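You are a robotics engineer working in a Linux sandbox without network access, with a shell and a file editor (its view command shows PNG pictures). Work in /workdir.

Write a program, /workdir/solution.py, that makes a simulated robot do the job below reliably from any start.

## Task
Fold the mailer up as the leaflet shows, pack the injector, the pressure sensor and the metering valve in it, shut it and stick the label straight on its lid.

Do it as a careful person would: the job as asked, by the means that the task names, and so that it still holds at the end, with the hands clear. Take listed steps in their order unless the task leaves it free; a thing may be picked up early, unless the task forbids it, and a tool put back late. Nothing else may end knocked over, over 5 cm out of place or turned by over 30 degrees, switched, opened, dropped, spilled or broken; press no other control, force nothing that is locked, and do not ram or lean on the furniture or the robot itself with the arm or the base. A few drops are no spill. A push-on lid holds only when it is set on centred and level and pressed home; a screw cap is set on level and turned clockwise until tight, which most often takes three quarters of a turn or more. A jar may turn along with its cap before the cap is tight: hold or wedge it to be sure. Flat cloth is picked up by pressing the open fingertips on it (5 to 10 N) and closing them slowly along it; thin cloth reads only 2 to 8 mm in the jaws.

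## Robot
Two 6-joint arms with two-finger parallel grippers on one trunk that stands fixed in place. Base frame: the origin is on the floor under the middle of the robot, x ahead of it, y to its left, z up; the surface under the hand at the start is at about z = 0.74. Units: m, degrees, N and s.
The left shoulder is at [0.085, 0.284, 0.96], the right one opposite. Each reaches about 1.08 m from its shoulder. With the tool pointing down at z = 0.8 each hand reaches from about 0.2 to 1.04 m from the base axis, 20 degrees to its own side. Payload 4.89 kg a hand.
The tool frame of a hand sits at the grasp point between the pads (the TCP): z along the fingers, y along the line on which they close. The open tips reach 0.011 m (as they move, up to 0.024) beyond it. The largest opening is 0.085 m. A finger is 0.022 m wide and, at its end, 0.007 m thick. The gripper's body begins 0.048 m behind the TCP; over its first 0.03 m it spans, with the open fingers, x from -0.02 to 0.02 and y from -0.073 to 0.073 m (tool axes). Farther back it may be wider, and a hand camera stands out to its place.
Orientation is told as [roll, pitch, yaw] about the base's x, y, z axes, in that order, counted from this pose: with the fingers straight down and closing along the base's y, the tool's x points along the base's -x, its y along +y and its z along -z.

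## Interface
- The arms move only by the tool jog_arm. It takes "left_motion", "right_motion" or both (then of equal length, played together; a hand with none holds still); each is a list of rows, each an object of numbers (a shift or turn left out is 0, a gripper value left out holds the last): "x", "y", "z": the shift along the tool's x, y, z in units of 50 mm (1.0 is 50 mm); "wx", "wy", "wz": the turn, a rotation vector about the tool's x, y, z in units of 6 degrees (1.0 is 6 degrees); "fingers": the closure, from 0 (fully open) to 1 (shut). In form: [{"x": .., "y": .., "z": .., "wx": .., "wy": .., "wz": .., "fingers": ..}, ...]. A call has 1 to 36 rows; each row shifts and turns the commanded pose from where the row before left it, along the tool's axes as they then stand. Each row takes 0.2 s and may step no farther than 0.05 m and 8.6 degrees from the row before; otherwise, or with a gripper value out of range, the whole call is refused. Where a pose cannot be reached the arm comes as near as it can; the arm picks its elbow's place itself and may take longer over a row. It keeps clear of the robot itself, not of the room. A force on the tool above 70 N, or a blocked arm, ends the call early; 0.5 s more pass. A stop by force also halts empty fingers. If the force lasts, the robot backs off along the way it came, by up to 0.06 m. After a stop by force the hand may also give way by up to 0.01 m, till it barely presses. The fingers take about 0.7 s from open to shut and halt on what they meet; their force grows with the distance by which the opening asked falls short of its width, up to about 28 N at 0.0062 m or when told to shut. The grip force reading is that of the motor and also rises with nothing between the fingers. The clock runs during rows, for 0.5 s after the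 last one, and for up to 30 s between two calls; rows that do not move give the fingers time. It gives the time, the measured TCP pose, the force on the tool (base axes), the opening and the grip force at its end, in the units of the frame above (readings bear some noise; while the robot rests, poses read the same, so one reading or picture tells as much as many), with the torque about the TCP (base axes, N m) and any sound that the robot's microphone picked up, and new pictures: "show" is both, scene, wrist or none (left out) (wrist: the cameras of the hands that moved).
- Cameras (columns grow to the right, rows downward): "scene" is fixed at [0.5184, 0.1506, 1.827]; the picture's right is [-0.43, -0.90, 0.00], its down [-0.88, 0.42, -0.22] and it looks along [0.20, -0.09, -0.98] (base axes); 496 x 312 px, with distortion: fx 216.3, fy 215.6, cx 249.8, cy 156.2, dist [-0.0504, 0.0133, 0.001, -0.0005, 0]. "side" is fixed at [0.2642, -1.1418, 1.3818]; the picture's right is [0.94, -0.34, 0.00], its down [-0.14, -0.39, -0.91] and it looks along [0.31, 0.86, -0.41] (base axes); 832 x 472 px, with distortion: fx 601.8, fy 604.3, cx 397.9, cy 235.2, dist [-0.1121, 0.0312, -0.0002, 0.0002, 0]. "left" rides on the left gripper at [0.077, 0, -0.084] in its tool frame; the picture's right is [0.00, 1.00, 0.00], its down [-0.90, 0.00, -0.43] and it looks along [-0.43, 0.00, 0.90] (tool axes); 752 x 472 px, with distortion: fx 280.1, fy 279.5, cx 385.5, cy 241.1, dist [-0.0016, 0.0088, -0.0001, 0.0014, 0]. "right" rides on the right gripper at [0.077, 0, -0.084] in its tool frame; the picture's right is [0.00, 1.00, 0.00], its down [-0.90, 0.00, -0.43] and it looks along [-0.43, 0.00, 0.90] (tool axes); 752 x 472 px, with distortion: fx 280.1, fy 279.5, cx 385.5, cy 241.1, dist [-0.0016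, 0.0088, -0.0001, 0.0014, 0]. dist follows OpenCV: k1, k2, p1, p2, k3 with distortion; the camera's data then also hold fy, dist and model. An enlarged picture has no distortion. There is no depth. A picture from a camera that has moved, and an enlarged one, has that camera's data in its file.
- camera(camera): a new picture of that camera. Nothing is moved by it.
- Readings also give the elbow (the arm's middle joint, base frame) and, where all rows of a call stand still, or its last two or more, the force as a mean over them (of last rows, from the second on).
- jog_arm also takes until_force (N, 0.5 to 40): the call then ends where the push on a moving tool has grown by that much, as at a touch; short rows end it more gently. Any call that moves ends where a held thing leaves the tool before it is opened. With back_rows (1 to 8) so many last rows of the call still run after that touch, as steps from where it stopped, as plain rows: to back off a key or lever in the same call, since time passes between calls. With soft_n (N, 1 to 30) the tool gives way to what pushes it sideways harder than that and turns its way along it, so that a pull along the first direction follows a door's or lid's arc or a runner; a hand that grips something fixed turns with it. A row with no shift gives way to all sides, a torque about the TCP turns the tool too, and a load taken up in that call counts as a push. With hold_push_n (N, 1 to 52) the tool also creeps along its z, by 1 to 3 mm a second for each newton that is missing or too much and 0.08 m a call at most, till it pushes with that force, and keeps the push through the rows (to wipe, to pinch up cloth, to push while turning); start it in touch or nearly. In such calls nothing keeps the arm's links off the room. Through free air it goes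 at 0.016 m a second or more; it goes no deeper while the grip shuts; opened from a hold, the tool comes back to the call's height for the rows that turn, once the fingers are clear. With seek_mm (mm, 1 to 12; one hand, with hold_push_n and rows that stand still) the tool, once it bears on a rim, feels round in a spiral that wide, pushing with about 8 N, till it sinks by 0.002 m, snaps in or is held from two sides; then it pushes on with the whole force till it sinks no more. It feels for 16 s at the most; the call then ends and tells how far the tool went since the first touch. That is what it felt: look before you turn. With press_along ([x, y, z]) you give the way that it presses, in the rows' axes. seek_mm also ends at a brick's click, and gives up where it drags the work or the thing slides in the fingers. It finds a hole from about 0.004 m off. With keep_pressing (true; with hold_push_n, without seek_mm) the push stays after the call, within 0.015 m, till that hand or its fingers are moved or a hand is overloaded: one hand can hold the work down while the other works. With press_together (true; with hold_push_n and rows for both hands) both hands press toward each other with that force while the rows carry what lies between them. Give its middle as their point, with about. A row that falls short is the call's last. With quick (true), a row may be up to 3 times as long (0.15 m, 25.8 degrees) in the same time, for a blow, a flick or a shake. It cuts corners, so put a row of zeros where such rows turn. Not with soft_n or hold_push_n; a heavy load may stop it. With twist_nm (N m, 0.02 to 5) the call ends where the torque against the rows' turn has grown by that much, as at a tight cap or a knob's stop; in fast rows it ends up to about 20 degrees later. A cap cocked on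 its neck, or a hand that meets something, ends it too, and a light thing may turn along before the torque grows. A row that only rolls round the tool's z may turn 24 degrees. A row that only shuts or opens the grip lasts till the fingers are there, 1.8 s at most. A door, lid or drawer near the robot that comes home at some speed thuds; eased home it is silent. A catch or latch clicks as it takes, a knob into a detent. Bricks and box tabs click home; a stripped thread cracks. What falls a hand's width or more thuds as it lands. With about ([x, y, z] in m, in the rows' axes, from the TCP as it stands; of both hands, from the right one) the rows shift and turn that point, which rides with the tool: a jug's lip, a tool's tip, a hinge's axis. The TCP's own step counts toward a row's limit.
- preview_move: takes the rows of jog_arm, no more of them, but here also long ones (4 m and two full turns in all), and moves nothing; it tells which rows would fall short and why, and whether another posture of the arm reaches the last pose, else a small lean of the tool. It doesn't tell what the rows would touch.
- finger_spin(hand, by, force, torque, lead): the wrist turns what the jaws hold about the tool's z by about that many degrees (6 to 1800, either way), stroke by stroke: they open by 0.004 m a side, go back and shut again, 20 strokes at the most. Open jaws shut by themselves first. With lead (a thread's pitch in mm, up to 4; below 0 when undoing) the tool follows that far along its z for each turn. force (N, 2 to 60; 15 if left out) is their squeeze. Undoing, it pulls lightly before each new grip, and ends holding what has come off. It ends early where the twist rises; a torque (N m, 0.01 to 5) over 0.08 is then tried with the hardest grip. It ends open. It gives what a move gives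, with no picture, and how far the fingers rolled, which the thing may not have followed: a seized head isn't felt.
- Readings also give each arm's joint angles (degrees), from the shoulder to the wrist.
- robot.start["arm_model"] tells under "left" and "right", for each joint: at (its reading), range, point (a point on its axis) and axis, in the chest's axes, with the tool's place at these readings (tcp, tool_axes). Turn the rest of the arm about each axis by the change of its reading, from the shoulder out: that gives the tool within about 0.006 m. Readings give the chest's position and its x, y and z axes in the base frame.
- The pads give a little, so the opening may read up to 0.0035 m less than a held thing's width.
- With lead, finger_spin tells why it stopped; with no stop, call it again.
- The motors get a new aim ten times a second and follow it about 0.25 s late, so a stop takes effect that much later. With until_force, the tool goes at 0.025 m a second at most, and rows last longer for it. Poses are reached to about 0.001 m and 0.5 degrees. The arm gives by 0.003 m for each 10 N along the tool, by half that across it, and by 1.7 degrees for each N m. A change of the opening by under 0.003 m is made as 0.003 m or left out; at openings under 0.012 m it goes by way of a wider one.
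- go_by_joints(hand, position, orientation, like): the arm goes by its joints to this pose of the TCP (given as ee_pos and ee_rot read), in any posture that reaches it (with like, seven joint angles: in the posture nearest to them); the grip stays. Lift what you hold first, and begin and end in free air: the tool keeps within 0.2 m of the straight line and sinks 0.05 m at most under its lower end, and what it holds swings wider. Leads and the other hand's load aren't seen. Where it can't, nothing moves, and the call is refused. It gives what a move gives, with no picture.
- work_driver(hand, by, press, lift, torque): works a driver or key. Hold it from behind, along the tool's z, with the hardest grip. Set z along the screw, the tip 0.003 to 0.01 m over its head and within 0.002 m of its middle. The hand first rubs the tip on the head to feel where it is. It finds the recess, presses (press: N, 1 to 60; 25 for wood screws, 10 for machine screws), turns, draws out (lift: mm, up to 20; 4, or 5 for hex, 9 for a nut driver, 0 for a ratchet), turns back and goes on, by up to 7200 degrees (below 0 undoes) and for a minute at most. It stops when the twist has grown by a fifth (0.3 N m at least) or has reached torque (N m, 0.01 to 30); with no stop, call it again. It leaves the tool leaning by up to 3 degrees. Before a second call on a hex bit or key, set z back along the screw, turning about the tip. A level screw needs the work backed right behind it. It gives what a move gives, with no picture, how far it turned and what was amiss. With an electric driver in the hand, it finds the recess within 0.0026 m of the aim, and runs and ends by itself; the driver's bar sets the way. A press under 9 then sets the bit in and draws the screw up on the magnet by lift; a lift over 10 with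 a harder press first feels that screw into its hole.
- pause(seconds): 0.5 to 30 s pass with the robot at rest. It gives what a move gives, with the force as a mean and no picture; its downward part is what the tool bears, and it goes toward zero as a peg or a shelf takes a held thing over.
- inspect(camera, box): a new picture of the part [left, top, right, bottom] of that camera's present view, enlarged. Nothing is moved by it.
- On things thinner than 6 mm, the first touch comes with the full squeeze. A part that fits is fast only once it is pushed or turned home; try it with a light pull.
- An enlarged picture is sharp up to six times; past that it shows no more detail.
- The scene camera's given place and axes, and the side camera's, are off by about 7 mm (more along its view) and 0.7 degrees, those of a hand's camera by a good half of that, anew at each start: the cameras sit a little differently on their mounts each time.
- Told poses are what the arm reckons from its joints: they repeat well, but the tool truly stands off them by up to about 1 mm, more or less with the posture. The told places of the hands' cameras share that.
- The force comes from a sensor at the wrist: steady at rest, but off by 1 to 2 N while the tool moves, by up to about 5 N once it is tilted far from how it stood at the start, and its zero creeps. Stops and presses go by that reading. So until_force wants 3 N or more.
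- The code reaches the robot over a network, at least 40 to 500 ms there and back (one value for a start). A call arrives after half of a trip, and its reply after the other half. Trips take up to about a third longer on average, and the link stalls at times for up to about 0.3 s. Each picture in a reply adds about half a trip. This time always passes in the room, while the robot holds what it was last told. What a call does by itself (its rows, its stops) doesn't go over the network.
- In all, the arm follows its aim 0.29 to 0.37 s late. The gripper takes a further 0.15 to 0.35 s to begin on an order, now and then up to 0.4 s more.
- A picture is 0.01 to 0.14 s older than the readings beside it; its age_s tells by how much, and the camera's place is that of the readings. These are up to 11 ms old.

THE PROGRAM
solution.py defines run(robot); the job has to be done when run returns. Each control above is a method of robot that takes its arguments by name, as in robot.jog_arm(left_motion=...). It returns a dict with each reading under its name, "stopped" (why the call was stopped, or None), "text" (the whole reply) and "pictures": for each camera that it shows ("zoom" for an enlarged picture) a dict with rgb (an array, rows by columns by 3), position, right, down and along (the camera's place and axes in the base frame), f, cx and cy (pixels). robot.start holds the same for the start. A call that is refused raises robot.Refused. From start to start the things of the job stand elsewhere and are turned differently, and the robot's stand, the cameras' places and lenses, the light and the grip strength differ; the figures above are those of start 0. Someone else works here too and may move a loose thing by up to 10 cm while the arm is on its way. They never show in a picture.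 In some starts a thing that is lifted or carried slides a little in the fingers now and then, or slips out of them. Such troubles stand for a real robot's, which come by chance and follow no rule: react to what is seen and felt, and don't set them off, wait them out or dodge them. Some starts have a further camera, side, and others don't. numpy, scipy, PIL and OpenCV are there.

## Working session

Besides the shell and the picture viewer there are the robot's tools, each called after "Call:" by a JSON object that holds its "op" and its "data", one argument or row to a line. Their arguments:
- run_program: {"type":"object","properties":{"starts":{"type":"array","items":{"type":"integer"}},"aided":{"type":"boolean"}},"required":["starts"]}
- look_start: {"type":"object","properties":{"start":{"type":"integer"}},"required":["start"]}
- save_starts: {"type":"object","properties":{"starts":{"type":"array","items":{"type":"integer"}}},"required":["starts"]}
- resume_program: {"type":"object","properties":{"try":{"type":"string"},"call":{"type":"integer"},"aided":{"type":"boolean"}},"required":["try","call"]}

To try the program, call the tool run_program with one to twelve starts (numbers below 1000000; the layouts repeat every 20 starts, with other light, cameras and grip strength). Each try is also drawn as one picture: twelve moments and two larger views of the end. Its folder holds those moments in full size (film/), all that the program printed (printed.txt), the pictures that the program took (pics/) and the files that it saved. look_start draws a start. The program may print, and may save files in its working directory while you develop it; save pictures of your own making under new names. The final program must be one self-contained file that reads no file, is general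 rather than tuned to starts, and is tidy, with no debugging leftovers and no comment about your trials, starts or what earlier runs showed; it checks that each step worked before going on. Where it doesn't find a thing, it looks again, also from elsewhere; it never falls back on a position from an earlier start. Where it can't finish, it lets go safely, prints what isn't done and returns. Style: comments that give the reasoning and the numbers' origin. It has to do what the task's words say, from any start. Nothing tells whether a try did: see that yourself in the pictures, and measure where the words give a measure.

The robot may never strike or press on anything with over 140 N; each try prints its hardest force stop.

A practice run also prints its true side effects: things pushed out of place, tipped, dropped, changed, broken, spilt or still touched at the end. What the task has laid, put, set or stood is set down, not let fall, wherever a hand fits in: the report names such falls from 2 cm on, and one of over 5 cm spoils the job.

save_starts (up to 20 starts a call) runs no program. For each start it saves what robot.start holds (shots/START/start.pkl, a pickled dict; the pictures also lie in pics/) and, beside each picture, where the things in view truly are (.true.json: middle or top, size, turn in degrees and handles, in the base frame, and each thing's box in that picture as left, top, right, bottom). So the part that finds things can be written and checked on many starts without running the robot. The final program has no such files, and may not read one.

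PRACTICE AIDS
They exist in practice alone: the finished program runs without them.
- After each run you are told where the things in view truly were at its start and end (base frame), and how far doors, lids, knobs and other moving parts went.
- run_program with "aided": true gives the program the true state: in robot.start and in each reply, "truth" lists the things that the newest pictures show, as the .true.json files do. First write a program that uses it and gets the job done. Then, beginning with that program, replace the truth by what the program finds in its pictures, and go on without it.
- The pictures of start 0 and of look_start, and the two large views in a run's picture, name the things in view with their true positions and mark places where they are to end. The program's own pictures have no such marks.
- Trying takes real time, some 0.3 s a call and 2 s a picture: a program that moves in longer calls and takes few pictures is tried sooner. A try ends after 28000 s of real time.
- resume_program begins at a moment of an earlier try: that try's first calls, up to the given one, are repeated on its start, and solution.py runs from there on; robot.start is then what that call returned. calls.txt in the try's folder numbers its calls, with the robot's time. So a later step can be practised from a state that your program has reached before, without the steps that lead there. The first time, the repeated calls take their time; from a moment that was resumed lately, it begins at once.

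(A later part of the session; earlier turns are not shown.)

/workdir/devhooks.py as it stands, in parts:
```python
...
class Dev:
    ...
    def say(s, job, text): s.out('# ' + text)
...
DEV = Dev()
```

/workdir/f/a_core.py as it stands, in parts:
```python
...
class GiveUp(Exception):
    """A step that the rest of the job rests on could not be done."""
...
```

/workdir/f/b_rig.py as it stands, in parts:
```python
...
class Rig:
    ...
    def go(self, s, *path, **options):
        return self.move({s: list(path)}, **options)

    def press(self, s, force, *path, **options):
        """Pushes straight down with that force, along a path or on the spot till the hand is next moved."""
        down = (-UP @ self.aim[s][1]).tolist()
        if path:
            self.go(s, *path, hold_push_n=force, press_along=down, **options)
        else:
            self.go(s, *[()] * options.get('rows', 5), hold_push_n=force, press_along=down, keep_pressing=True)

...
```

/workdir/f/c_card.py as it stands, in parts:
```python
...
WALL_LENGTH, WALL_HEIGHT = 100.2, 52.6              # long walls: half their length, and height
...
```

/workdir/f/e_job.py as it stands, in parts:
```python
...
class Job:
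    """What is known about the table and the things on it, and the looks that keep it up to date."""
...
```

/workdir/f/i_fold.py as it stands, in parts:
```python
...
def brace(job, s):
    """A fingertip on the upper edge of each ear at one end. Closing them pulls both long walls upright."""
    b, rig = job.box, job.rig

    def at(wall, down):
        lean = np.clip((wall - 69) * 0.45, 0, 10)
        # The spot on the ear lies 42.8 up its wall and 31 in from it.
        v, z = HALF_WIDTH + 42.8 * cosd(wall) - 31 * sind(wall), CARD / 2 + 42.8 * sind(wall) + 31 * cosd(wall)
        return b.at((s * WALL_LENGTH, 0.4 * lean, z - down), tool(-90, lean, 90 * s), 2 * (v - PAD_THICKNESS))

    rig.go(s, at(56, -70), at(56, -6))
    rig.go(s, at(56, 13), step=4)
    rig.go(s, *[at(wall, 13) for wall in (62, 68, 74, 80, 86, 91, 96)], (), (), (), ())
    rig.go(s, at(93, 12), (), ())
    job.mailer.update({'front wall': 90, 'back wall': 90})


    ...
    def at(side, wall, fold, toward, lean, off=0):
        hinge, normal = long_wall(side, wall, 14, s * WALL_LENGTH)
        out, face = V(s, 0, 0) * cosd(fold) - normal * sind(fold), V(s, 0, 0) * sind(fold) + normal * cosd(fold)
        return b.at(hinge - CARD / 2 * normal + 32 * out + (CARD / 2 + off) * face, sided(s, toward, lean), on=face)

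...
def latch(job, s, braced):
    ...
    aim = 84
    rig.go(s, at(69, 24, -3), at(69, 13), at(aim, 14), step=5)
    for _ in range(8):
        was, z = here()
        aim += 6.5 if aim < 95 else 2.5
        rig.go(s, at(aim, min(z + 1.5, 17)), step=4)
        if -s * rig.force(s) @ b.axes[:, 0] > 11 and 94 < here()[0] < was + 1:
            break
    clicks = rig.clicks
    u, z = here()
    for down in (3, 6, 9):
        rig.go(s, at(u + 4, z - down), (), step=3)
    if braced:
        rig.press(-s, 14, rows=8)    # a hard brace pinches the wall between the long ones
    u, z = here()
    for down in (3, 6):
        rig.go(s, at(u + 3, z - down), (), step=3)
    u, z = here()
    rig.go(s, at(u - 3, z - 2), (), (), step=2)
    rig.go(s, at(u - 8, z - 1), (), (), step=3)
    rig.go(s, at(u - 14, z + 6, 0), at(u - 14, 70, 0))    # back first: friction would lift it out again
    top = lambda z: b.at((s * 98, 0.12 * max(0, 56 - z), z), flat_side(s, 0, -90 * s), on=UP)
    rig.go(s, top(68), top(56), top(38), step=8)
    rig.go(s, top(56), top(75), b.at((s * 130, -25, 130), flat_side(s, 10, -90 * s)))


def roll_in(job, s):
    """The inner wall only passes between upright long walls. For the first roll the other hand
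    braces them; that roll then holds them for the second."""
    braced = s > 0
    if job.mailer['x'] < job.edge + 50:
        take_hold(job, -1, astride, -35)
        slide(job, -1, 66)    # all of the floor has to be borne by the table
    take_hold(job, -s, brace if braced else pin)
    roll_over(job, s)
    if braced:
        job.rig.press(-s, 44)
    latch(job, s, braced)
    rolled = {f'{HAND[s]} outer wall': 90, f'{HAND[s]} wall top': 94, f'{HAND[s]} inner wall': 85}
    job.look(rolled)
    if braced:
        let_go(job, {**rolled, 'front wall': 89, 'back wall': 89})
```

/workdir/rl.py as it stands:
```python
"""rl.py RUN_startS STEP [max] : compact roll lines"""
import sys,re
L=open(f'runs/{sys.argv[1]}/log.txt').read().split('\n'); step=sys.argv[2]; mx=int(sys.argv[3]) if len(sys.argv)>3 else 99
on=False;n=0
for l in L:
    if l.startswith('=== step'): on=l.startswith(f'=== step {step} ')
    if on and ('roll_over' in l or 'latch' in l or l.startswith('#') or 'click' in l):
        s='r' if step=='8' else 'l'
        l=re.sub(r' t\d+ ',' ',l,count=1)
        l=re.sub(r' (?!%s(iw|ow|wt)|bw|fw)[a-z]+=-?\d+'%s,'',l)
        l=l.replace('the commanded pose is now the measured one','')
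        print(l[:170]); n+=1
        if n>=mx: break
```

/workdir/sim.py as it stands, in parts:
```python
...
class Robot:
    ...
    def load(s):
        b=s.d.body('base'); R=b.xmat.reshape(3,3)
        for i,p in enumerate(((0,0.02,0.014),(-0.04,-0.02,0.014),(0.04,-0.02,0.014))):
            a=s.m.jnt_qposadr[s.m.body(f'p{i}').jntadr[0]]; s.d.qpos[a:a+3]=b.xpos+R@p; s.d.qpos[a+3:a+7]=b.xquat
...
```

```bash
cd /workdir; python3 rl.py 055_start9 8 26; grep -E "brace|LOOK" runs/055_start9/log.txt | head -8 | cut -c1-200
```

```text
# try roll_in
154 roll_over+8 l[0,0,9]e4g20 R[-1,0,2]e2g0 @70.9,1.6,96.1 riw=14 row=90 rwt=31 (564 88 -89 t0) 
155 roll_over+10 l[1,-1,9]e4g20 R[-1,0,2]e2g0 @57.4,1.2,64.4 riw=14 row=90 rwt=68 (564 88 -89 t0) 
156 roll_over+11 l[-1,0,10]e4g20 R[-2,3,3]e2g0 @65.6,1.0,42.0 riw=50 row=89 rwt=76 (564 88 -89 t0) 
158 latch+8 l[-7,4,45]e4g23 R[0,3,0]e1g0 @73.1,4.9,14.9 riw=86 row=89 rwt=76 (564 88 -89 t0) 
159 latch+12 l[-8,3,45]e4g23 R[0,4,0]e2g0 @79.2,5.6,18.0 riw=94 row=89 rwt=75 (564 88 -89 t0) 
160 latch+12 l[-8,3,44]e4g23 R[0,10,0]e2g0 @83.7,5.7,18.3 riw=105 row=90 rwt=70 (564 88 -89 t0) 
161 latch+12 l[-7,2,45]e4g23 R[0,9,0]e2g0 @86.9,5.7,18.2 riw=110 row=90 rwt=70 (564 88 -89 t0) 
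162 latch+12 l[-6,0,44]e4g23 R[1,14,0]e4g0 @87.2,5.6,18.1 riw=110 row=90 rwt=70 (564 88 -89 t0) 
163 latch+18 l[-6,-1,44]e4g23 R[1,14,0]e5g0 @87.2,5.5,17.8 riw=110 row=90 rwt=70 (564 87 -89 t0) 
164 latch+18 l[-5,-1,44]e4g23 R[-1,14,6]e7g0 @87.3,5.6,17.7 riw=110 row=90 rwt=70 (564 87 -89 t0) 
165 latch+18 l[-5,-1,44]e4g23 R[-1,12,7]e7g0 @87.4,5.8,15.3 riw=110 row=90 rwt=70 (564 87 -89 t0) 
166 latch+20 L[2,-2,16]e4g21 r[-1,9,5]e5g0 @-99.0,7.1,34.4 riw=110 row=90 rwt=70 (564 86 -89 t0) 
167 latch+23 l[-1,-3,14]e4g20 R[0,9,1]e4g0 @89.3,6.4,13.3 riw=110 row=90 rwt=70 (564 85 -89 t0) 
168 latch+23 l[0,-3,14]e4g20 R[-1,9,5]e5g0 @89.5,6.5,12.3 riw=110 row=90 rwt=70 (564 85 -89 t0) 
169 latch+25 l[0,-2,14]e4g20 R[0,1,0]e1g0 @87.5,6.2,11.1 riw=108 row=90 rwt=69 (564 85 -89 t0) 
170 latch+26 l[-1,-2,14]e4g20 R[0,1,0]e2g0 @82.6,6.0,12.8 riw=103 row=89 rwt=68 (564 85 -89 t0) 
171 latch+27 l[0,-1,13]e4g21 R[0,0,0]e2g0 @77.1,5.5,71.1 riw=65 (564 85 -89 t0) 
172 latch+29 l[4,-2,14]e4g21 R[-13,-5,35]e17g0 @98.3,-0.2,56.6 riw=87 rwt=38 (564 85 -89 t0) 
173 latch+30 l[2,-1,13]e4g21 R[0,1,0]e2g0 @130.7,-25.9,131.4 bw=91 fw=92 riw=65 (564 85 -89 t0) 
# try roll_in
189 roll_over+8 l[-2,0,22]e5g21 R[-1,1,1]e1g0 @71.4,2.0,93.9 riw=65 (565 85 -89 t0) 
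190 roll_over+10 l[-2,0,22]e5g21 R[0,1,0]e0g0 @57.2,2.0,62.9 riw=65 (565 85 -89 t0) 
191 roll_over+11 l[-2,0,22]e5g21 R[0,1,0]e1g0 @66.4,1.4,39.5 riw=65 row=42 (565 85 -89 t0) 
193 latch+8 l[-6,1,44]e4g23 R[0,1,0]e1g0 @73.3,5.6,13.6 riw=65 row=42 (566 85 -89 t0) 
194 latch+12 l[-5,3,44]e5g23 R[0,1,0]e1g0 @79.2,6.5,14.9 riw=65 row=42 rwt=42 (566 85 -89 t0) 
LOOK [146, 147] (564.1 89.5 -89.0) err x+0.1 y+1.5 yaw-0.0
148 brace+10 t264 L[0,0,0]e1g81 r[-1,0,0]e1g0 bw=55 fw=61 lbe=88 lfe=92 low=48 (564 88 -89 t0) 
149 brace+11 t265 L[1,0,10]e4g84 r[-1,1,0]e1g0 bw=72 fw=78 lbe=88 lfe=92 low=48 (564 88 -89 t0) 
150 brace+12 t268 L[-3,1,15]e7g17 r[-1,1,0]e1g0 bw=91 fw=93 lbe=88 lfe=91 low=48 lid=-5 (564 88 -89 t0) 
151 brace+13 t270 L[0,0,9]e4g20 r[-1,0,0]e1g0 bw=91 fw=92 lbe=88 lfe=91 low=48 lid=-5 (564 88 -89 t0) 
LOOK [153] (563.1 89.7 -89.1) err lid+4.7 x-0.9 y+1.7 yaw-0.1
LOOK [175] (563.5 87.0 -88.7) err low+8.5 x-0.5 y+2.0 yaw+0.3
LOOK [180, 181] (565.2 85.9 -88.9) err riw-28.9 rwt+30.0 x+1.2 y+0.9 yaw+0.1
```

```bash
cd /workdir && for s in 0 3 5 9 10 14; do grep -E "brace\+1[23]" runs/054_start$s/log.txt | head -2 | sed -E 's/ (l[a-z]+|r[a-z]+)=-?[0-9]+//g' | cut -c1-120; done
python3 - <<'EOF'
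import pickle
for s in (0,3,5,9,10,14):
    L=pickle.load(open(f'/workdir/runs/054_start{s}/looks.pkl','rb'))
    for r in L:
        if r['kind']=='look' and r['prior'] and r['prior'].get('front wall')==90 and not r['folded']:
            print(s,[ (k,round(r['est'][k],1),r['truth'].get(k)) for k in ('back wall','front wall')]); break
s=open('/workdir/f/i_fold.py').read()
s=s.replace("b.at((s * WALL_LENGTH, 0.4 * lean, z - down)","b.at((s * WALL_LENGTH, 0.35 * lean, z - down)")
s=s.replace("for wall in (62, 68, 74, 80, 86, 91, 96)], (), (), (), ())\n    rig.go(s, at(93, 12), (), ())","for wall in (62, 68, 74, 80, 86, 91, 95)], (), (), (), ())\n    rig.go(s, at(90.5, 12), (), ())")
s=s.replace("job.rig.press(-s, 44)","job.rig.press(-s, 36)")
old=s[s.index("    clicks = rig.clicks\n"):s.index("    top = lambda z:")]
new='''    if braced:
        rig.press(-s, 14, rows=8)    # a hard brace pinches the wall between the long ones
        rig.go(-s, (None, None, 27), (), ())
    u, z = here()
    for down in (3, 6, 9):
        rig.go(s, at(u + 2.5, z - down), (), step=3)
    u, z = here()
    rig.go(s, at(u - 3, z - 2), (), (), step=2)
    rig.go(s, at(u - 8, z - 1), (), (), step=3)
    rig.go(s, at(u - 14, z + 6, 0), at(u - 14, 70, 0))    # back first: friction would lift it out again
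'''
s=s.replace(old,new)
open('/workdir/f/i_fold.py','w').write(s)
EOF
cat > once.py <<'EOF'


def _once(self, what, act, done, tries=1):
    DEV.say(self, 'try ' + what); act()
    if not done(): raise GiveUp(what)
Job.insist = _once
EOF
python3 build.py over=1 steps=1 resume=054_start0:8,054_start5:8,054_start9:8,054_start3:8 extra=once.py
```

```text
122 brace+12 t225 L[0,0,12]e7g15 r[0,0,1]e2g0 bw=92 fw=93 (563 4 -88 t0) 
123 brace+13 t227 L[0,0,9]e5g20 r[0,1,1]e2g0 bw=90 fw=92 (563 4 -88 t0) 
153 brace+12 t271 L[0,2,15]e7g16 r[0,-1,0]e1g0 bw=91 fw=91 (564 -45 -90 t0) 
154 brace+13 t273 L[0,0,7]e4g20 r[0,-1,0]e1g0 bw=90 fw=91 (564 -45 -90 t0) 
175 brace+12 t354 L[-1,0,14]e7g17 r[0,0,0]e1g0 bw=92 fw=92 (563 -51 -90 t0) 
176 brace+13 t357 L[0,-1,8]e4g21 r[-1,0,0]e1g0 bw=91 fw=92 (563 -51 -90 t0) 
150 brace+12 t269 L[-1,1,17]e7g15 r[-1,0,0]e2g0 bw=90 fw=92 (563 88 -89 t0) 
151 brace+13 t271 L[1,0,9]e4g21 r[-1,1,0]e2g0 bw=89 fw=93 (563 88 -89 t0) 
132 brace+12 t283 L[0,2,17]e7g16 r[0,0,0]e1g0 bw=89 fw=91 (612 -4 -90 t0) 
133 brace+13 t286 L[1,-1,10]e4g21 r[0,0,0]e1g0 bw=89 fw=91 (612 -4 -90 t0) 
144 brace+12 t266 L[0,1,11]e7g16 r[0,0,0]e1g0 bw=91 fw=92 (662 6 -89 t0) 
145 brace+13 t268 L[1,1,7]e4g22 r[0,0,0]e1g0 bw=89 fw=91 (662 6 -89 t0) 
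0 [('back wall', 88.1, 90.2), ('front wall', 90.2, 92.2)]
3 [('back wall', 88.3, 90.5), ('front wall', 90.4, 90.7)]
5 [('back wall', 88.0, 91.0), ('front wall', 89.9, 91.6)]
9 [('back wall', 87.7, 89.3), ('front wall', 90.1, 92.6)]
10 [('back wall', 87.0, 88.6), ('front wall', 90.3, 91.2)]
14 [('back wall', 87.6, 89.3), ('front wall', 90.3, 90.8)]
resume 054_start0 call 112
resume 054_start5 call 165
resume 054_start9 call 140
resume 054_start3 call 143
1602 lines
```

Call:
{"op": "resume_program", "data": {
  "try": "054_start9",
  "call": 140,
  "aided": true
}}

```text
start 9: the program ran to its end; ended at 317 s after 40 calls; force stops 0; side effects: none; picture: runs/056_start9/film.png
truly, at the start (base frame, m): mailer middle [0.644, 0.036, 0.741], turned -117.0 degrees; injector middle [0.598, 0.285, 0.75], turned -75.0 degrees; mailer inside top [0.647, 0.034, 0.743], turned -117.0 degrees; pressure sensor middle [0.676, 0.292, 0.752], turned -73.0 degrees; metering valve middle [0.779, 0.284, 0.751], turned -69.0 degrees; label middle [0.629, -0.345, 0.816], turned -52.0 degrees; mailer right inner wall middle [0.557, -0.132, 0.741], turned to 0.0 degrees (shut 90.0, open 0.0); mailer left inner wall middle [0.731, 0.203, 0.741], turned to 0.0 degrees (shut 90.0, open 0.0); mailer right wall top middle [0.57, -0.106, 0.741], turned to 0.0 degrees (shut 90.0, open 0.0); mailer right outer wall middle [0.584, -0.08, 0.741], turned to -0.0 degrees (shut 90.0, open 0.0); mailer left front ear middle [0.634, 0.177, 0.741], turned to -0.0 degrees (shut 90.0, open 0.0); mailer left wall top middle [0.717, 0.177, 0.741], turned to -0.0 degrees (shut 90.0, open 0.0); mailer right front ear middle [0.522, -0.038, 0.741], turned to -0.0 degrees (shut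 90.0, open 0.0); mailer right back ear middle [0.654, -0.106, 0.741], turned to 0.0 degrees (shut 90.0, open 0.0); label feeder middle [0.67, -0.312, 0.777], turned -52.0 degrees; mailer left outer wall middle [0.704, 0.151, 0.741], turned to -0.0 degrees (shut 90.0, open 0.0)
truly, at the end (base frame, m): mailer middle [0.564, 0.082, 0.741], turned -89.0 degrees; injector middle [0.597, 0.457, 0.75], turned -90.0 degrees; mailer inside top [0.568, 0.082, 0.743], turned -89.0 degrees; pressure sensor middle [0.68, 0.431, 0.752], turned -72.0 degrees; metering valve middle [0.815, 0.299, 0.751], turned -68.0 degrees; label middle [0.629, -0.345, 0.816], turned -52.0 degrees; mailer tuck flap middle [0.619, 0.083, 0.912], turned to 0.2 degrees (shut 90.0, open 0.0); mailer left lid wing middle [0.614, 0.194, 0.842], turned to -1.4 degrees (shut 90.0, open 0.0); mailer right lid wing middle [0.618, -0.028, 0.842], turned to 0.0 degrees (shut 90.0, open 0.0); mailer right wall top middle [0.566, -0.018, 0.794], turned to 94.2 degrees (shut 90.0, open 0.0); mailer left inner wall middle [0.561, 0.253, 0.793], turned to 1.3 degrees (shut 90.0, open 0.0); mailer lid middle [0.616, 0.083, 0.842], turned to -1.5 degrees (shut 90.0, open 0.0); mailer left wall top middle [0.562, 0.231, 0.775], turned to 1.2 degrees (shut 90.0, open 0.0); mailer left front ear middle [0.535, 0.183, 0.766], turned to 84.8 degrees (shut 90.0, open 0.0); mailer right front ear middle [0.538, -0.019, 0.766], turned to 89.4 degrees (shut 90.0, open 0.0); mailer right outer wall middle [0.566, -0.022, 0.768], turned to 89.5 degrees (shut 90.0, open 0.0)
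truly, parts that move: mailer right inner wall turns from 90 (shut) to 0 (open) degrees: 0 at the start, 0 to 109.9 on the way, 85.5 at the end; mailer left inner wall turns from 90 (shut) to 0 (open) degrees: 0 at the start, 0 to 1.4 on the way, 1.3 at the end; mailer right wall top turns from 90 (shut) to 0 (open) degrees: 0 at the start, 0 to 94.2 on the way, 94.2 at the end; mailer right outer wall turns from 90 (shut) to 0 (open) degrees: -0 at the start, -0 to 90.5 on the way, 89.5 at the end; mailer left front ear turns from 90 (shut) to 0 (open) degrees: -0 at the start, -0 to 92.8 on the way, 84.8 at the end; mailer left wall top turns from 90 (shut) to 0 (open) degrees: -0 at the start, -0 to 1.4 on the way, 1.2 at the end; mailer right front ear turns from 90 (shut) to 0 (open) degrees: -0 at the start, -0 to 90 on the way, 89.4 at the end; mailer right back ear turns from 90 (shut) to 0 (open) degrees: 0 at the start, 0 to 90.1 on the way, 90.1 at the end
Done.
```

```bash
cd /workdir; grep -E "brace|LOOK" runs/056_start9/log.txt | head -6 | cut -c1-200; python3 rl.py 056_start9 8 26
```

```text
LOOK [146, 147] (564.3 89.3 -89.1) err x+0.3 y+1.3 yaw-0.1
148 brace+10 t264 L[0,0,0]e1g81 r[-2,0,1]e2g0 bw=55 fw=61 lbe=88 lfe=92 low=48 (564 88 -89 t0) 
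149 brace+11 t265 L[1,0,9]e4g84 r[-2,0,1]e2g0 bw=72 fw=79 lbe=89 lfe=92 low=48 (564 88 -89 t0) 
150 brace+12 t268 L[-3,1,14]e6g17 r[-2,0,0]e2g0 bw=91 fw=93 lbe=89 lfe=92 low=48 lid=-5 (564 88 -89 t0) 
151 brace+13 t270 L[0,0,7]e4g24 r[-2,1,0]e2g0 bw=89 fw=91 lbe=88 lfe=91 low=48 lid=-2 (564 88 -89 t0) 
LOOK [153] (563.2 89.9 -88.9) err x-0.8 y+1.9 yaw+0.1
# try roll_in
154 roll_over+8 l[1,-1,6]e4g24 R[-1,-1,2]e2g0 @71.8,1.2,95.6 riw=14 row=90 rwt=32 (564 88 -89 t1) 
155 roll_over+10 l[0,0,7]e4g24 R[0,1,2]e1g0 @57.6,0.9,63.2 riw=12 row=90 rwt=71 (564 89 -89 t0) 
156 roll_over+11 l[0,-1,7]e4g24 R[1,4,2]e1g0 @65.8,1.0,40.8 riw=34 row=87 rwt=92 (564 88 -89 t0) 
158 latch+8 l[-6,3,36]e2g26 R[0,4,0]e2g0 @73.0,4.5,13.0 riw=70 row=89 rwt=92 (564 88 -89 t0) 
159 latch+12 l[-4,-1,35]e2g26 R[0,13,0]e3g0 @76.5,5.0,14.9 riw=76 row=89 rwt=88 (564 87 -89 t0) 
160 latch+12 l[-3,-3,35]e3g26 R[-1,14,-2]e3g0 @83.2,5.4,17.2 riw=96 row=89 rwt=75 (564 85 -89 t1) 
161 latch+12 l[-4,-2,35]e3g26 R[0,3,0]e1g0 @89.3,5.2,17.6 riw=110 row=90 rwt=70 (564 85 -89 t1) 
162 latch+12 l[-3,-3,34]e3g26 R[-1,10,0]e2g0 @89.6,5.4,17.3 riw=110 row=90 rwt=70 (565 85 -89 t1) 
163 latch+12 l[-4,-2,34]e3g26 R[1,15,-2]e4g0 @89.5,5.1,17.9 riw=110 row=90 rwt=70 (565 85 -89 t1) 
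164 latch+16 L[1,-5,13]e3g25 r[0,11,0]e2g0 @-97.1,6.7,33.8 riw=110 row=90 rwt=70 (565 83 -89 t1) 
165 latch+17 L[2,-4,12]e2g30 r[0,6,0]e0g0 @-97.7,6.1,33.2 riw=110 row=90 rwt=70 (565 81 -89 t1) 
166 latch+20 l[1,-6,12]e2g30 R[0,10,1]e2g0 @93.5,5.7,15.2 riw=110 row=90 rwt=70 (565 81 -89 t0) 
167 latch+20 l[1,-5,12]e2g30 R[0,10,4]e4g0 @93.7,5.8,14.0 riw=110 row=90 rwt=70 (565 81 -89 t0) 
168 latch+20 l[1,-5,12]e2g30 R[0,10,6]e4g0 @93.7,5.7,11.4 riw=104 row=90 rwt=76 (565 81 -89 t0) 
169 latch+22 l[-1,-2,12]e2g30 R[1,0,2]e2g0 @92.3,5.4,9.5 riw=102 row=90 rwt=77 (564 81 -89 t0) 
170 latch+23 l[-1,-1,12]e2g30 R[0,0,0]e2g0 @87.2,5.3,9.9 riw=102 row=90 rwt=77 (564 81 -89 t0) 
171 latch+24 l[0,-2,12]e2g30 R[0,0,0]e1g0 @80.9,5.6,69.4 riw=102 row=90 rwt=77 (564 81 -89 t0) 
172 latch+26 l[1,-2,10]e2g30 R[-12,-2,34]e16g0 @97.8,-0.2,55.1 riw=86 row=90 rwt=94 (564 82 -89 t0) ['heard: click']
173 latch+27 l[-1,-1,12]e2g30 R[0,1,0]e1g0 @131.2,-25.9,130.1 bw=90 fw=91 rwt=94 (564 82 -89 t0) 
```

```bash
cd /workdir
python3 - <<'EOF'
s=open('/workdir/f/i_fold.py').read()
s=s.replace("0.35 * lean, z - down)","0.28 * lean, z - down)")
s=s.replace("for wall in (62, 68, 74, 80, 86, 91, 95)], (), (), (), ())\n    rig.go(s, at(90.5, 12), (), ())","for wall in (62, 68, 74, 80, 85, 88, 90)], (), (), (), ())")
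open('/workdir/f/i_fold.py','w').write(s)
EOF
python3 build.py over=1 steps=1 resume=054_start9:8 extra=once.py
```

```text
resume 054_start9 call 140
1601 lines
```

Call:
{"op": "resume_program", "data": {
  "try": "054_start9",
  "call": 140,
  "aided": true
}}

```text
start 9: the program ran to its end; ended at 317 s after 40 calls; force stops 0; side effects: none; picture: runs/057_start9/film.png
truly, at the start (base frame, m): mailer middle [0.644, 0.036, 0.741], turned -117.0 degrees; injector middle [0.598, 0.285, 0.75], turned -75.0 degrees; mailer inside top [0.647, 0.034, 0.743], turned -117.0 degrees; pressure sensor middle [0.676, 0.292, 0.752], turned -73.0 degrees; metering valve middle [0.779, 0.284, 0.751], turned -69.0 degrees; label middle [0.629, -0.345, 0.816], turned -52.0 degrees; mailer right inner wall middle [0.557, -0.132, 0.741], turned to 0.0 degrees (shut 90.0, open 0.0); mailer left inner wall middle [0.731, 0.203, 0.741], turned to 0.0 degrees (shut 90.0, open 0.0); mailer right wall top middle [0.57, -0.106, 0.741], turned to 0.0 degrees (shut 90.0, open 0.0); mailer right outer wall middle [0.584, -0.08, 0.741], turned to -0.0 degrees (shut 90.0, open 0.0); mailer left front ear middle [0.634, 0.177, 0.741], turned to -0.0 degrees (shut 90.0, open 0.0); mailer left wall top middle [0.717, 0.177, 0.741], turned to -0.0 degrees (shut 90.0, open 0.0); mailer right front ear middle [0.522, -0.038, 0.741], turned to -0.0 degrees (shut 90.0, open 0.0); mailer right back ear middle [0.654, -0.106, 0.741], turned to 0.0 degrees (shut 90.0, open 0.0); label feeder middle [0.67, -0.312, 0.777], turned -52.0 degrees; mailer left outer wall middle [0.704, 0.151, 0.741], turned to -0.0 degrees (shut 90.0, open 0.0)
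truly, at the end (base frame, m): mailer middle [0.564, 0.083, 0.741], turned -89.0 degrees; injector middle [0.597, 0.457, 0.75], turned -90.0 degrees; mailer inside top [0.568, 0.083, 0.743], turned -89.0 degrees; pressure sensor middle [0.68, 0.431, 0.752], turned -72.0 degrees; metering valve middle [0.815, 0.299, 0.751], turned -68.0 degrees; label middle [0.629, -0.345, 0.816], turned -52.0 degrees; mailer tuck flap middle [0.619, 0.084, 0.912], turned to 0.2 degrees (shut 90.0, open 0.0); mailer left lid wing middle [0.614, 0.195, 0.842], turned to -1.4 degrees (shut 90.0, open 0.0); mailer right lid wing middle [0.618, -0.027, 0.842], turned to 0.0 degrees (shut 90.0, open 0.0); mailer right wall top middle [0.566, -0.017, 0.794], turned to 94.2 degrees (shut 90.0, open 0.0); mailer left inner wall middle [0.56, 0.256, 0.791], turned to 1.3 degrees (shut 90.0, open 0.0); mailer lid middle [0.616, 0.084, 0.842], turned to -1.5 degrees (shut 90.0, open 0.0); mailer left wall top middle [0.561, 0.233, 0.773], turned to 1.2 degrees (shut 90.0, open 0.0); mailer left front ear middle [0.534, 0.185, 0.767], turned to 83.9 degrees (shut 90.0, open 0.0); mailer right front ear middle [0.538, -0.018, 0.767], turned to 89.4 degrees (shut 90.0, open 0.0); mailer right outer wall middle [0.566, -0.02, 0.768], turned to 89.5 degrees (shut 90.0, open 0.0)
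truly, parts that move: mailer right inner wall turns from 90 (shut) to 0 (open) degrees: 0 at the start, 0 to 109.8 on the way, 85.2 at the end; mailer left inner wall turns from 90 (shut) to 0 (open) degrees: 0 at the start, 0 to 1.4 on the way, 1.3 at the end; mailer right wall top turns from 90 (shut) to 0 (open) degrees: 0 at the start, 0 to 94.2 on the way, 94.2 at the end; mailer right outer wall turns from 90 (shut) to 0 (open) degrees: -0 at the start, -0 to 90.5 on the way, 89.5 at the end; mailer left front ear turns from 90 (shut) to 0 (open) degrees: -0 at the start, -0 to 91.6 on the way, 83.9 at the end; mailer left wall top turns from 90 (shut) to 0 (open) degrees: -0 at the start, -0 to 1.4 on the way, 1.2 at the end; mailer right front ear turns from 90 (shut) to 0 (open) degrees: -0 at the start, -0 to 90.1 on the way, 89.4 at the end; mailer right back ear turns from 90 (shut) to 0 (open) degrees: 0 at the start, 0 to 90.1 on the way, 90.1 at the end
Done.
```

```bash
cd /workdir; grep -E "brace|LOOK" runs/057_start9/log.txt | head -5 | cut -c1-200; python3 rl.py 057_start9 8 26
```

```text
LOOK [146, 147] (564.3 89.0 -89.1) err x+0.3 y+1.0 yaw-0.1
148 brace+10 t263 L[0,0,0]e1g81 r[-1,0,1]e1g0 bw=55 fw=61 lbe=88 lfe=92 low=48 (564 88 -89 t0) 
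149 brace+11 t265 L[0,-1,9]e4g84 r[-1,0,0]e1g0 bw=72 fw=79 lbe=88 lfe=91 low=48 (564 88 -89 t0) 
150 brace+12 t268 L[0,0,7]e4g25 r[-1,0,0]e1g0 bw=89 fw=91 lbe=88 lfe=90 low=48 lid=-2 (564 88 -89 t0) 
LOOK [152] (563.4 90.2 -89.0) err x-0.6 y+2.2 yaw+0.0
# try roll_in
153 roll_over+8 l[0,0,7]e3g25 R[-2,-2,1]e1g0 @70.9,1.6,95.1 riw=14 row=90 rwt=33 (563 88 -89 t1) 
154 roll_over+10 l[0,-1,7]e3g25 R[1,0,2]e1g0 @56.6,1.9,64.1 riw=13 row=90 rwt=69 (564 89 -89 t0) 
155 roll_over+11 l[0,-1,7]e4g25 R[1,3,3]e2g0 @64.4,1.9,41.8 riw=30 row=87 rwt=92 (564 88 -89 t0) 
157 latch+8 l[-5,4,36]e2g28 R[-1,3,0]e1g0 @72.5,5.2,14.2 riw=70 row=89 rwt=91 (564 88 -89 t0) 
158 latch+12 l[-5,2,35]e2g28 R[0,10,0]e4g0 @75.9,5.7,17.0 riw=72 row=89 rwt=91 (564 88 -89 t0) 
159 latch+12 l[-3,-3,35]e3g28 R[0,15,0]e5g0 @80.5,6.2,18.5 riw=82 row=89 rwt=84 (564 86 -89 t0) 
160 latch+12 l[-2,-4,34]e4g28 R[0,16,-1]e6g0 @82.8,5.8,18.6 riw=91 row=89 rwt=78 (564 85 -89 t0) 
161 latch+12 l[-3,-4,34]e4g28 R[-1,17,-1]e6g0 @85.0,5.7,18.5 riw=99 row=89 rwt=74 (564 85 -89 t0) 
162 latch+12 l[-3,-4,34]e4g28 R[0,12,0]e4g0 @90.0,5.9,18.5 riw=110 row=90 rwt=70 (564 85 -89 t0) 
163 latch+12 l[-3,-3,34]e4g28 R[0,17,-1]e6g0 @90.1,6.0,18.9 riw=110 row=90 rwt=70 (564 85 -89 t1) 
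164 latch+16 L[1,-5,14]e4g26 r[-1,12,0]e4g0 @-96.3,5.6,33.8 riw=110 row=90 rwt=70 (564 83 -89 t0) 
165 latch+17 L[1,-5,14]e4g26 r[-1,11,0]e4g0 @-96.3,5.6,33.8 riw=110 row=90 rwt=71 (564 83 -89 t0) 
166 latch+20 l[1,-5,14]e4g26 R[-1,7,0]e3g0 @92.4,6.3,17.0 riw=109 row=90 rwt=71 (564 83 -89 t0) 
167 latch+20 l[1,-5,14]e4g26 R[-1,8,4]e4g0 @92.4,6.7,15.8 riw=105 row=90 rwt=76 (564 83 -89 t0) 
168 latch+20 l[1,-5,14]e4g26 R[0,6,4]e4g0 @92.5,7.4,12.7 riw=103 row=90 rwt=77 (564 83 -89 t0) 
169 latch+22 l[1,-2,14]e3g26 R[0,0,0]e1g0 @89.4,6.2,11.3 riw=102 row=90 rwt=77 (564 83 -89 t1) 
170 latch+23 l[0,-2,14]e3g26 R[0,0,0]e1g0 @84.8,6.0,12.6 riw=102 row=90 rwt=77 (564 83 -89 t1) 
171 latch+24 l[1,-2,14]e3g26 R[0,0,0]e1g0 @79.1,5.7,70.7 riw=102 row=90 rwt=77 (564 83 -89 t1) 
172 latch+26 l[2,0,11]e2g30 R[-11,-2,33]e16g0 @96.9,0.0,55.0 riw=85 row=90 rwt=94 (564 83 -89 t0) ['heard: click']
173 latch+27 l[0,1,13]e2g30 R[-1,1,0]e1g0 @129.3,-25.7,130.2 bw=90 fw=91 rwt=94 (564 83 -89 t0) 
```

```bash
cd /workdir && python3 - <<'EOF'
s=open('/workdir/f/i_fold.py').read()
s=s.replace("0.28 * lean, z - down)","0.4 * lean, z - down)")
s=s.replace("rig.go(s, *[at(wall, 13) for wall in (62, 68, 74, 80, 85, 88, 90)], (), (), (), ())","rig.go(s, *[at(wall, 13) for wall in (62, 68, 74)], at(80, 12), at(85, 11.5), at(89, 11), (), (), (), ())")
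old=s[s.index("    if braced:\n        rig.press(-s, 14, rows=8)"):s.index("    top = lambda z:")]
new='''    if braced:
        rig.press(-s, 14, rows=8)    # a hard brace pinches the wall between the long ones
    u, z = here()
    rig.go(s, at(u + 3.5, z), at(u + 3.5, z - 12), (), step=2)
    u, z = here()
    rig.go(s, at(u - 3, z - 2), at(u - 8, z - 1), step=2)    # back first: friction would lift it out again
    rig.go(s, at(u - 14, z + 6, 0), at(u - 14, 70, 0))
'''
s=s.replace(old,new)
open('/workdir/f/i_fold.py','w').write(s)
EOF
python3 build.py over=1 steps=1 resume=054_start9:8 extra=once.py; grep -n "def brace" -A16 f/i_fold.py | tail -7
```

```text
resume 054_start9 call 140
1598 lines
38-    rig.go(s, at(56, -70), at(56, -6))
39-    rig.go(s, at(56, 13), step=4)
40-    rig.go(s, *[at(wall, 13) for wall in (62, 68, 74)], at(80, 12), at(85, 11.5), at(89, 11), (), (), (), ())
41-    job.mailer.update({'front wall': 90, 'back wall': 90})
42-
43-
44-def steady(job, s):
```

Call:
{"op": "resume_program", "data": {
  "try": "054_start9",
  "call": 140,
  "aided": true
}}

```text
start 9: the program ran to its end; ended at 312 s after 35 calls; force stops 0; side effects: none; picture: runs/058_start9/film.png
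truly, at the start (base frame, m): mailer middle [0.644, 0.036, 0.741], turned -117.0 degrees; injector middle [0.598, 0.285, 0.75], turned -75.0 degrees; mailer inside top [0.647, 0.034, 0.743], turned -117.0 degrees; pressure sensor middle [0.676, 0.292, 0.752], turned -73.0 degrees; metering valve middle [0.779, 0.284, 0.751], turned -69.0 degrees; label middle [0.629, -0.345, 0.816], turned -52.0 degrees; mailer right inner wall middle [0.557, -0.132, 0.741], turned to 0.0 degrees (shut 90.0, open 0.0); mailer left inner wall middle [0.731, 0.203, 0.741], turned to 0.0 degrees (shut 90.0, open 0.0); mailer right wall top middle [0.57, -0.106, 0.741], turned to 0.0 degrees (shut 90.0, open 0.0); mailer right outer wall middle [0.584, -0.08, 0.741], turned to -0.0 degrees (shut 90.0, open 0.0); mailer left front ear middle [0.634, 0.177, 0.741], turned to -0.0 degrees (shut 90.0, open 0.0); mailer left wall top middle [0.717, 0.177, 0.741], turned to -0.0 degrees (shut 90.0, open 0.0); mailer right front ear middle [0.522, -0.038, 0.741], turned to -0.0 degrees (shut 90.0, open 0.0); mailer right back ear middle [0.654, -0.106, 0.741], turned to 0.0 degrees (shut 90.0, open 0.0); label feeder middle [0.67, -0.312, 0.777], turned -52.0 degrees; mailer left outer wall middle [0.704, 0.151, 0.741], turned to -0.0 degrees (shut 90.0, open 0.0)
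truly, at the end (base frame, m): mailer middle [0.564, 0.085, 0.741], turned -89.0 degrees; injector middle [0.597, 0.457, 0.75], turned -90.0 degrees; mailer inside top [0.568, 0.085, 0.743], turned -89.0 degrees; pressure sensor middle [0.68, 0.431, 0.752], turned -72.0 degrees; metering valve middle [0.815, 0.299, 0.751], turned -68.0 degrees; label middle [0.629, -0.345, 0.816], turned -52.0 degrees; mailer tuck flap middle [0.619, 0.086, 0.912], turned to 0.2 degrees (shut 90.0, open 0.0); mailer left lid wing middle [0.615, 0.196, 0.842], turned to -1.4 degrees (shut 90.0, open 0.0); mailer right lid wing middle [0.617, -0.026, 0.842], turned to 0.0 degrees (shut 90.0, open 0.0); mailer left inner wall middle [0.562, 0.251, 0.799], turned to 1.3 degrees (shut 90.0, open 0.0); mailer right wall top middle [0.565, -0.015, 0.794], turned to 94.1 degrees (shut 90.0, open 0.0); mailer lid middle [0.616, 0.085, 0.842], turned to -1.5 degrees (shut 90.0, open 0.0); mailer left wall top middle [0.562, 0.231, 0.779], turned to 1.2 degrees (shut 90.0, open 0.0); mailer left front ear middle [0.535, 0.186, 0.767], turned to 86.8 degrees (shut 90.0, open 0.0); mailer right front ear middle [0.537, -0.015, 0.767], turned to 89.4 degrees (shut 90.0, open 0.0); mailer right outer wall middle [0.565, -0.019, 0.768], turned to 89.5 degrees (shut 90.0, open 0.0)
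truly, parts that move: mailer right inner wall turns from 90 (shut) to 0 (open) degrees: 0 at the start, 0 to 108.5 on the way, 85.1 at the end; mailer left inner wall turns from 90 (shut) to 0 (open) degrees: 0 at the start, 0 to 1.4 on the way, 1.3 at the end; mailer right wall top turns from 90 (shut) to 0 (open) degrees: 0 at the start, 0 to 98.2 on the way, 94.1 at the end; mailer right outer wall turns from 90 (shut) to 0 (open) degrees: -0 at the start, -0 to 90.5 on the way, 89.5 at the end; mailer left front ear turns from 90 (shut) to 0 (open) degrees: -0 at the start, -0 to 94.2 on the way, 86.8 at the end; mailer left wall top turns from 90 (shut) to 0 (open) degrees: -0 at the start, -0 to 1.4 on the way, 1.2 at the end; mailer right front ear turns from 90 (shut) to 0 (open) degrees: -0 at the start, -0 to 90.1 on the way, 89.4 at the end; mailer right back ear turns from 90 (shut) to 0 (open) degrees: 0 at the start, 0 to 90.1 on the way, 90.1 at the end
Done.
```

```bash
cd /workdir; grep -E "brace|LOOK" runs/058_start9/log.txt | head -5 | cut -c1-200; python3 rl.py 058_start9 8 26
```

```text
LOOK [146, 147] (563.7 89.7 -89.4) err x+0.7 y+0.7 yaw-0.4
148 brace+10 t264 L[0,0,0]e0g81 r[-1,0,1]e1g0 bw=55 fw=61 lbe=88 lfe=92 low=48 (563 89 -89 t0) 
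149 brace+11 t265 L[0,-1,11]e4g85 r[-1,0,0]e1g0 bw=72 fw=79 lbe=89 lfe=92 low=48 lid=-2 (563 89 -89 t0) 
150 brace+12 t268 L[0,0,6]e2g26 r[-1,1,0]e1g0 bw=88 fw=86 lbe=89 lfe=92 low=48 lid=-2 (563 89 -89 t0) 
LOOK [152] (562.8 90.7 -89.1) err x-0.2 y+1.7 yaw-0.1
# try roll_in
153 roll_over+8 l[0,-1,6]e2g26 R[-1,-2,2]e2g0 @71.2,1.0,95.6 riw=14 row=90 rwt=34 (563 89 -89 t2) 
154 roll_over+10 l[0,0,6]e2g26 R[0,1,2]e2g0 @57.3,1.0,64.0 riw=12 row=90 rwt=70 (563 89 -89 t0) 
155 roll_over+11 l[0,-1,6]e2g26 R[1,4,2]e1g0 @65.7,0.8,40.1 riw=33 row=87 rwt=93 (563 89 -89 t0) 
157 latch+8 l[-4,2,35]e2g30 R[0,5,0]e1g0 @72.3,4.8,13.7 riw=62 row=89 rwt=98 (563 89 -89 t0) 
158 latch+12 l[-2,-1,35]e2g30 R[-1,10,0]e3g0 @76.9,5.1,15.2 riw=78 row=89 rwt=87 (563 88 -89 t0) 
159 latch+12 l[-2,0,35]e2g30 R[0,9,-2]e2g0 @84.1,4.9,17.2 riw=103 row=89 rwt=71 (563 88 -89 t1) 
160 latch+12 l[-2,0,35]e2g30 R[0,6,-1]e2g0 @88.0,4.6,16.9 riw=108 row=90 rwt=72 (563 87 -89 t1) 
161 latch+12 l[-2,0,35]e2g30 R[0,12,-2]e3g0 @88.4,4.4,17.2 riw=108 row=90 rwt=72 (563 87 -89 t1) 
162 latch+16 L[2,-2,14]e2g27 r[-1,7,0]e2g0 @-97.2,6.8,34.0 riw=108 row=90 rwt=72 (563 86 -89 t1) 
163 latch+18 l[2,-3,14]e2g27 R[-1,7,5]e3g0 @91.4,5.4,8.5 riw=100 row=90 rwt=80 (563 84 -89 t0) ['heard: click']
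164 latch+20 l[1,-2,14]e2g27 R[0,0,0]e2g0 @84.7,5.3,7.8 riw=99 row=90 rwt=80 (563 84 -89 t0) 
165 latch+21 l[1,-1,14]e2g27 R[-1,0,0]e2g0 @77.9,4.9,71.2 riw=99 row=90 rwt=80 (563 84 -89 t0) 
166 latch+23 l[3,-1,13]e2g27 R[-11,-2,32]e16g0 @97.9,-0.8,55.2 riw=85 row=90 rwt=94 (563 84 -89 t0) 
167 latch+24 l[2,-1,16]e2g27 R[-1,1,0]e2g0 @130.6,-26.3,130.8 bw=89 fw=90 rwt=94 (563 84 -89 t0) 
```

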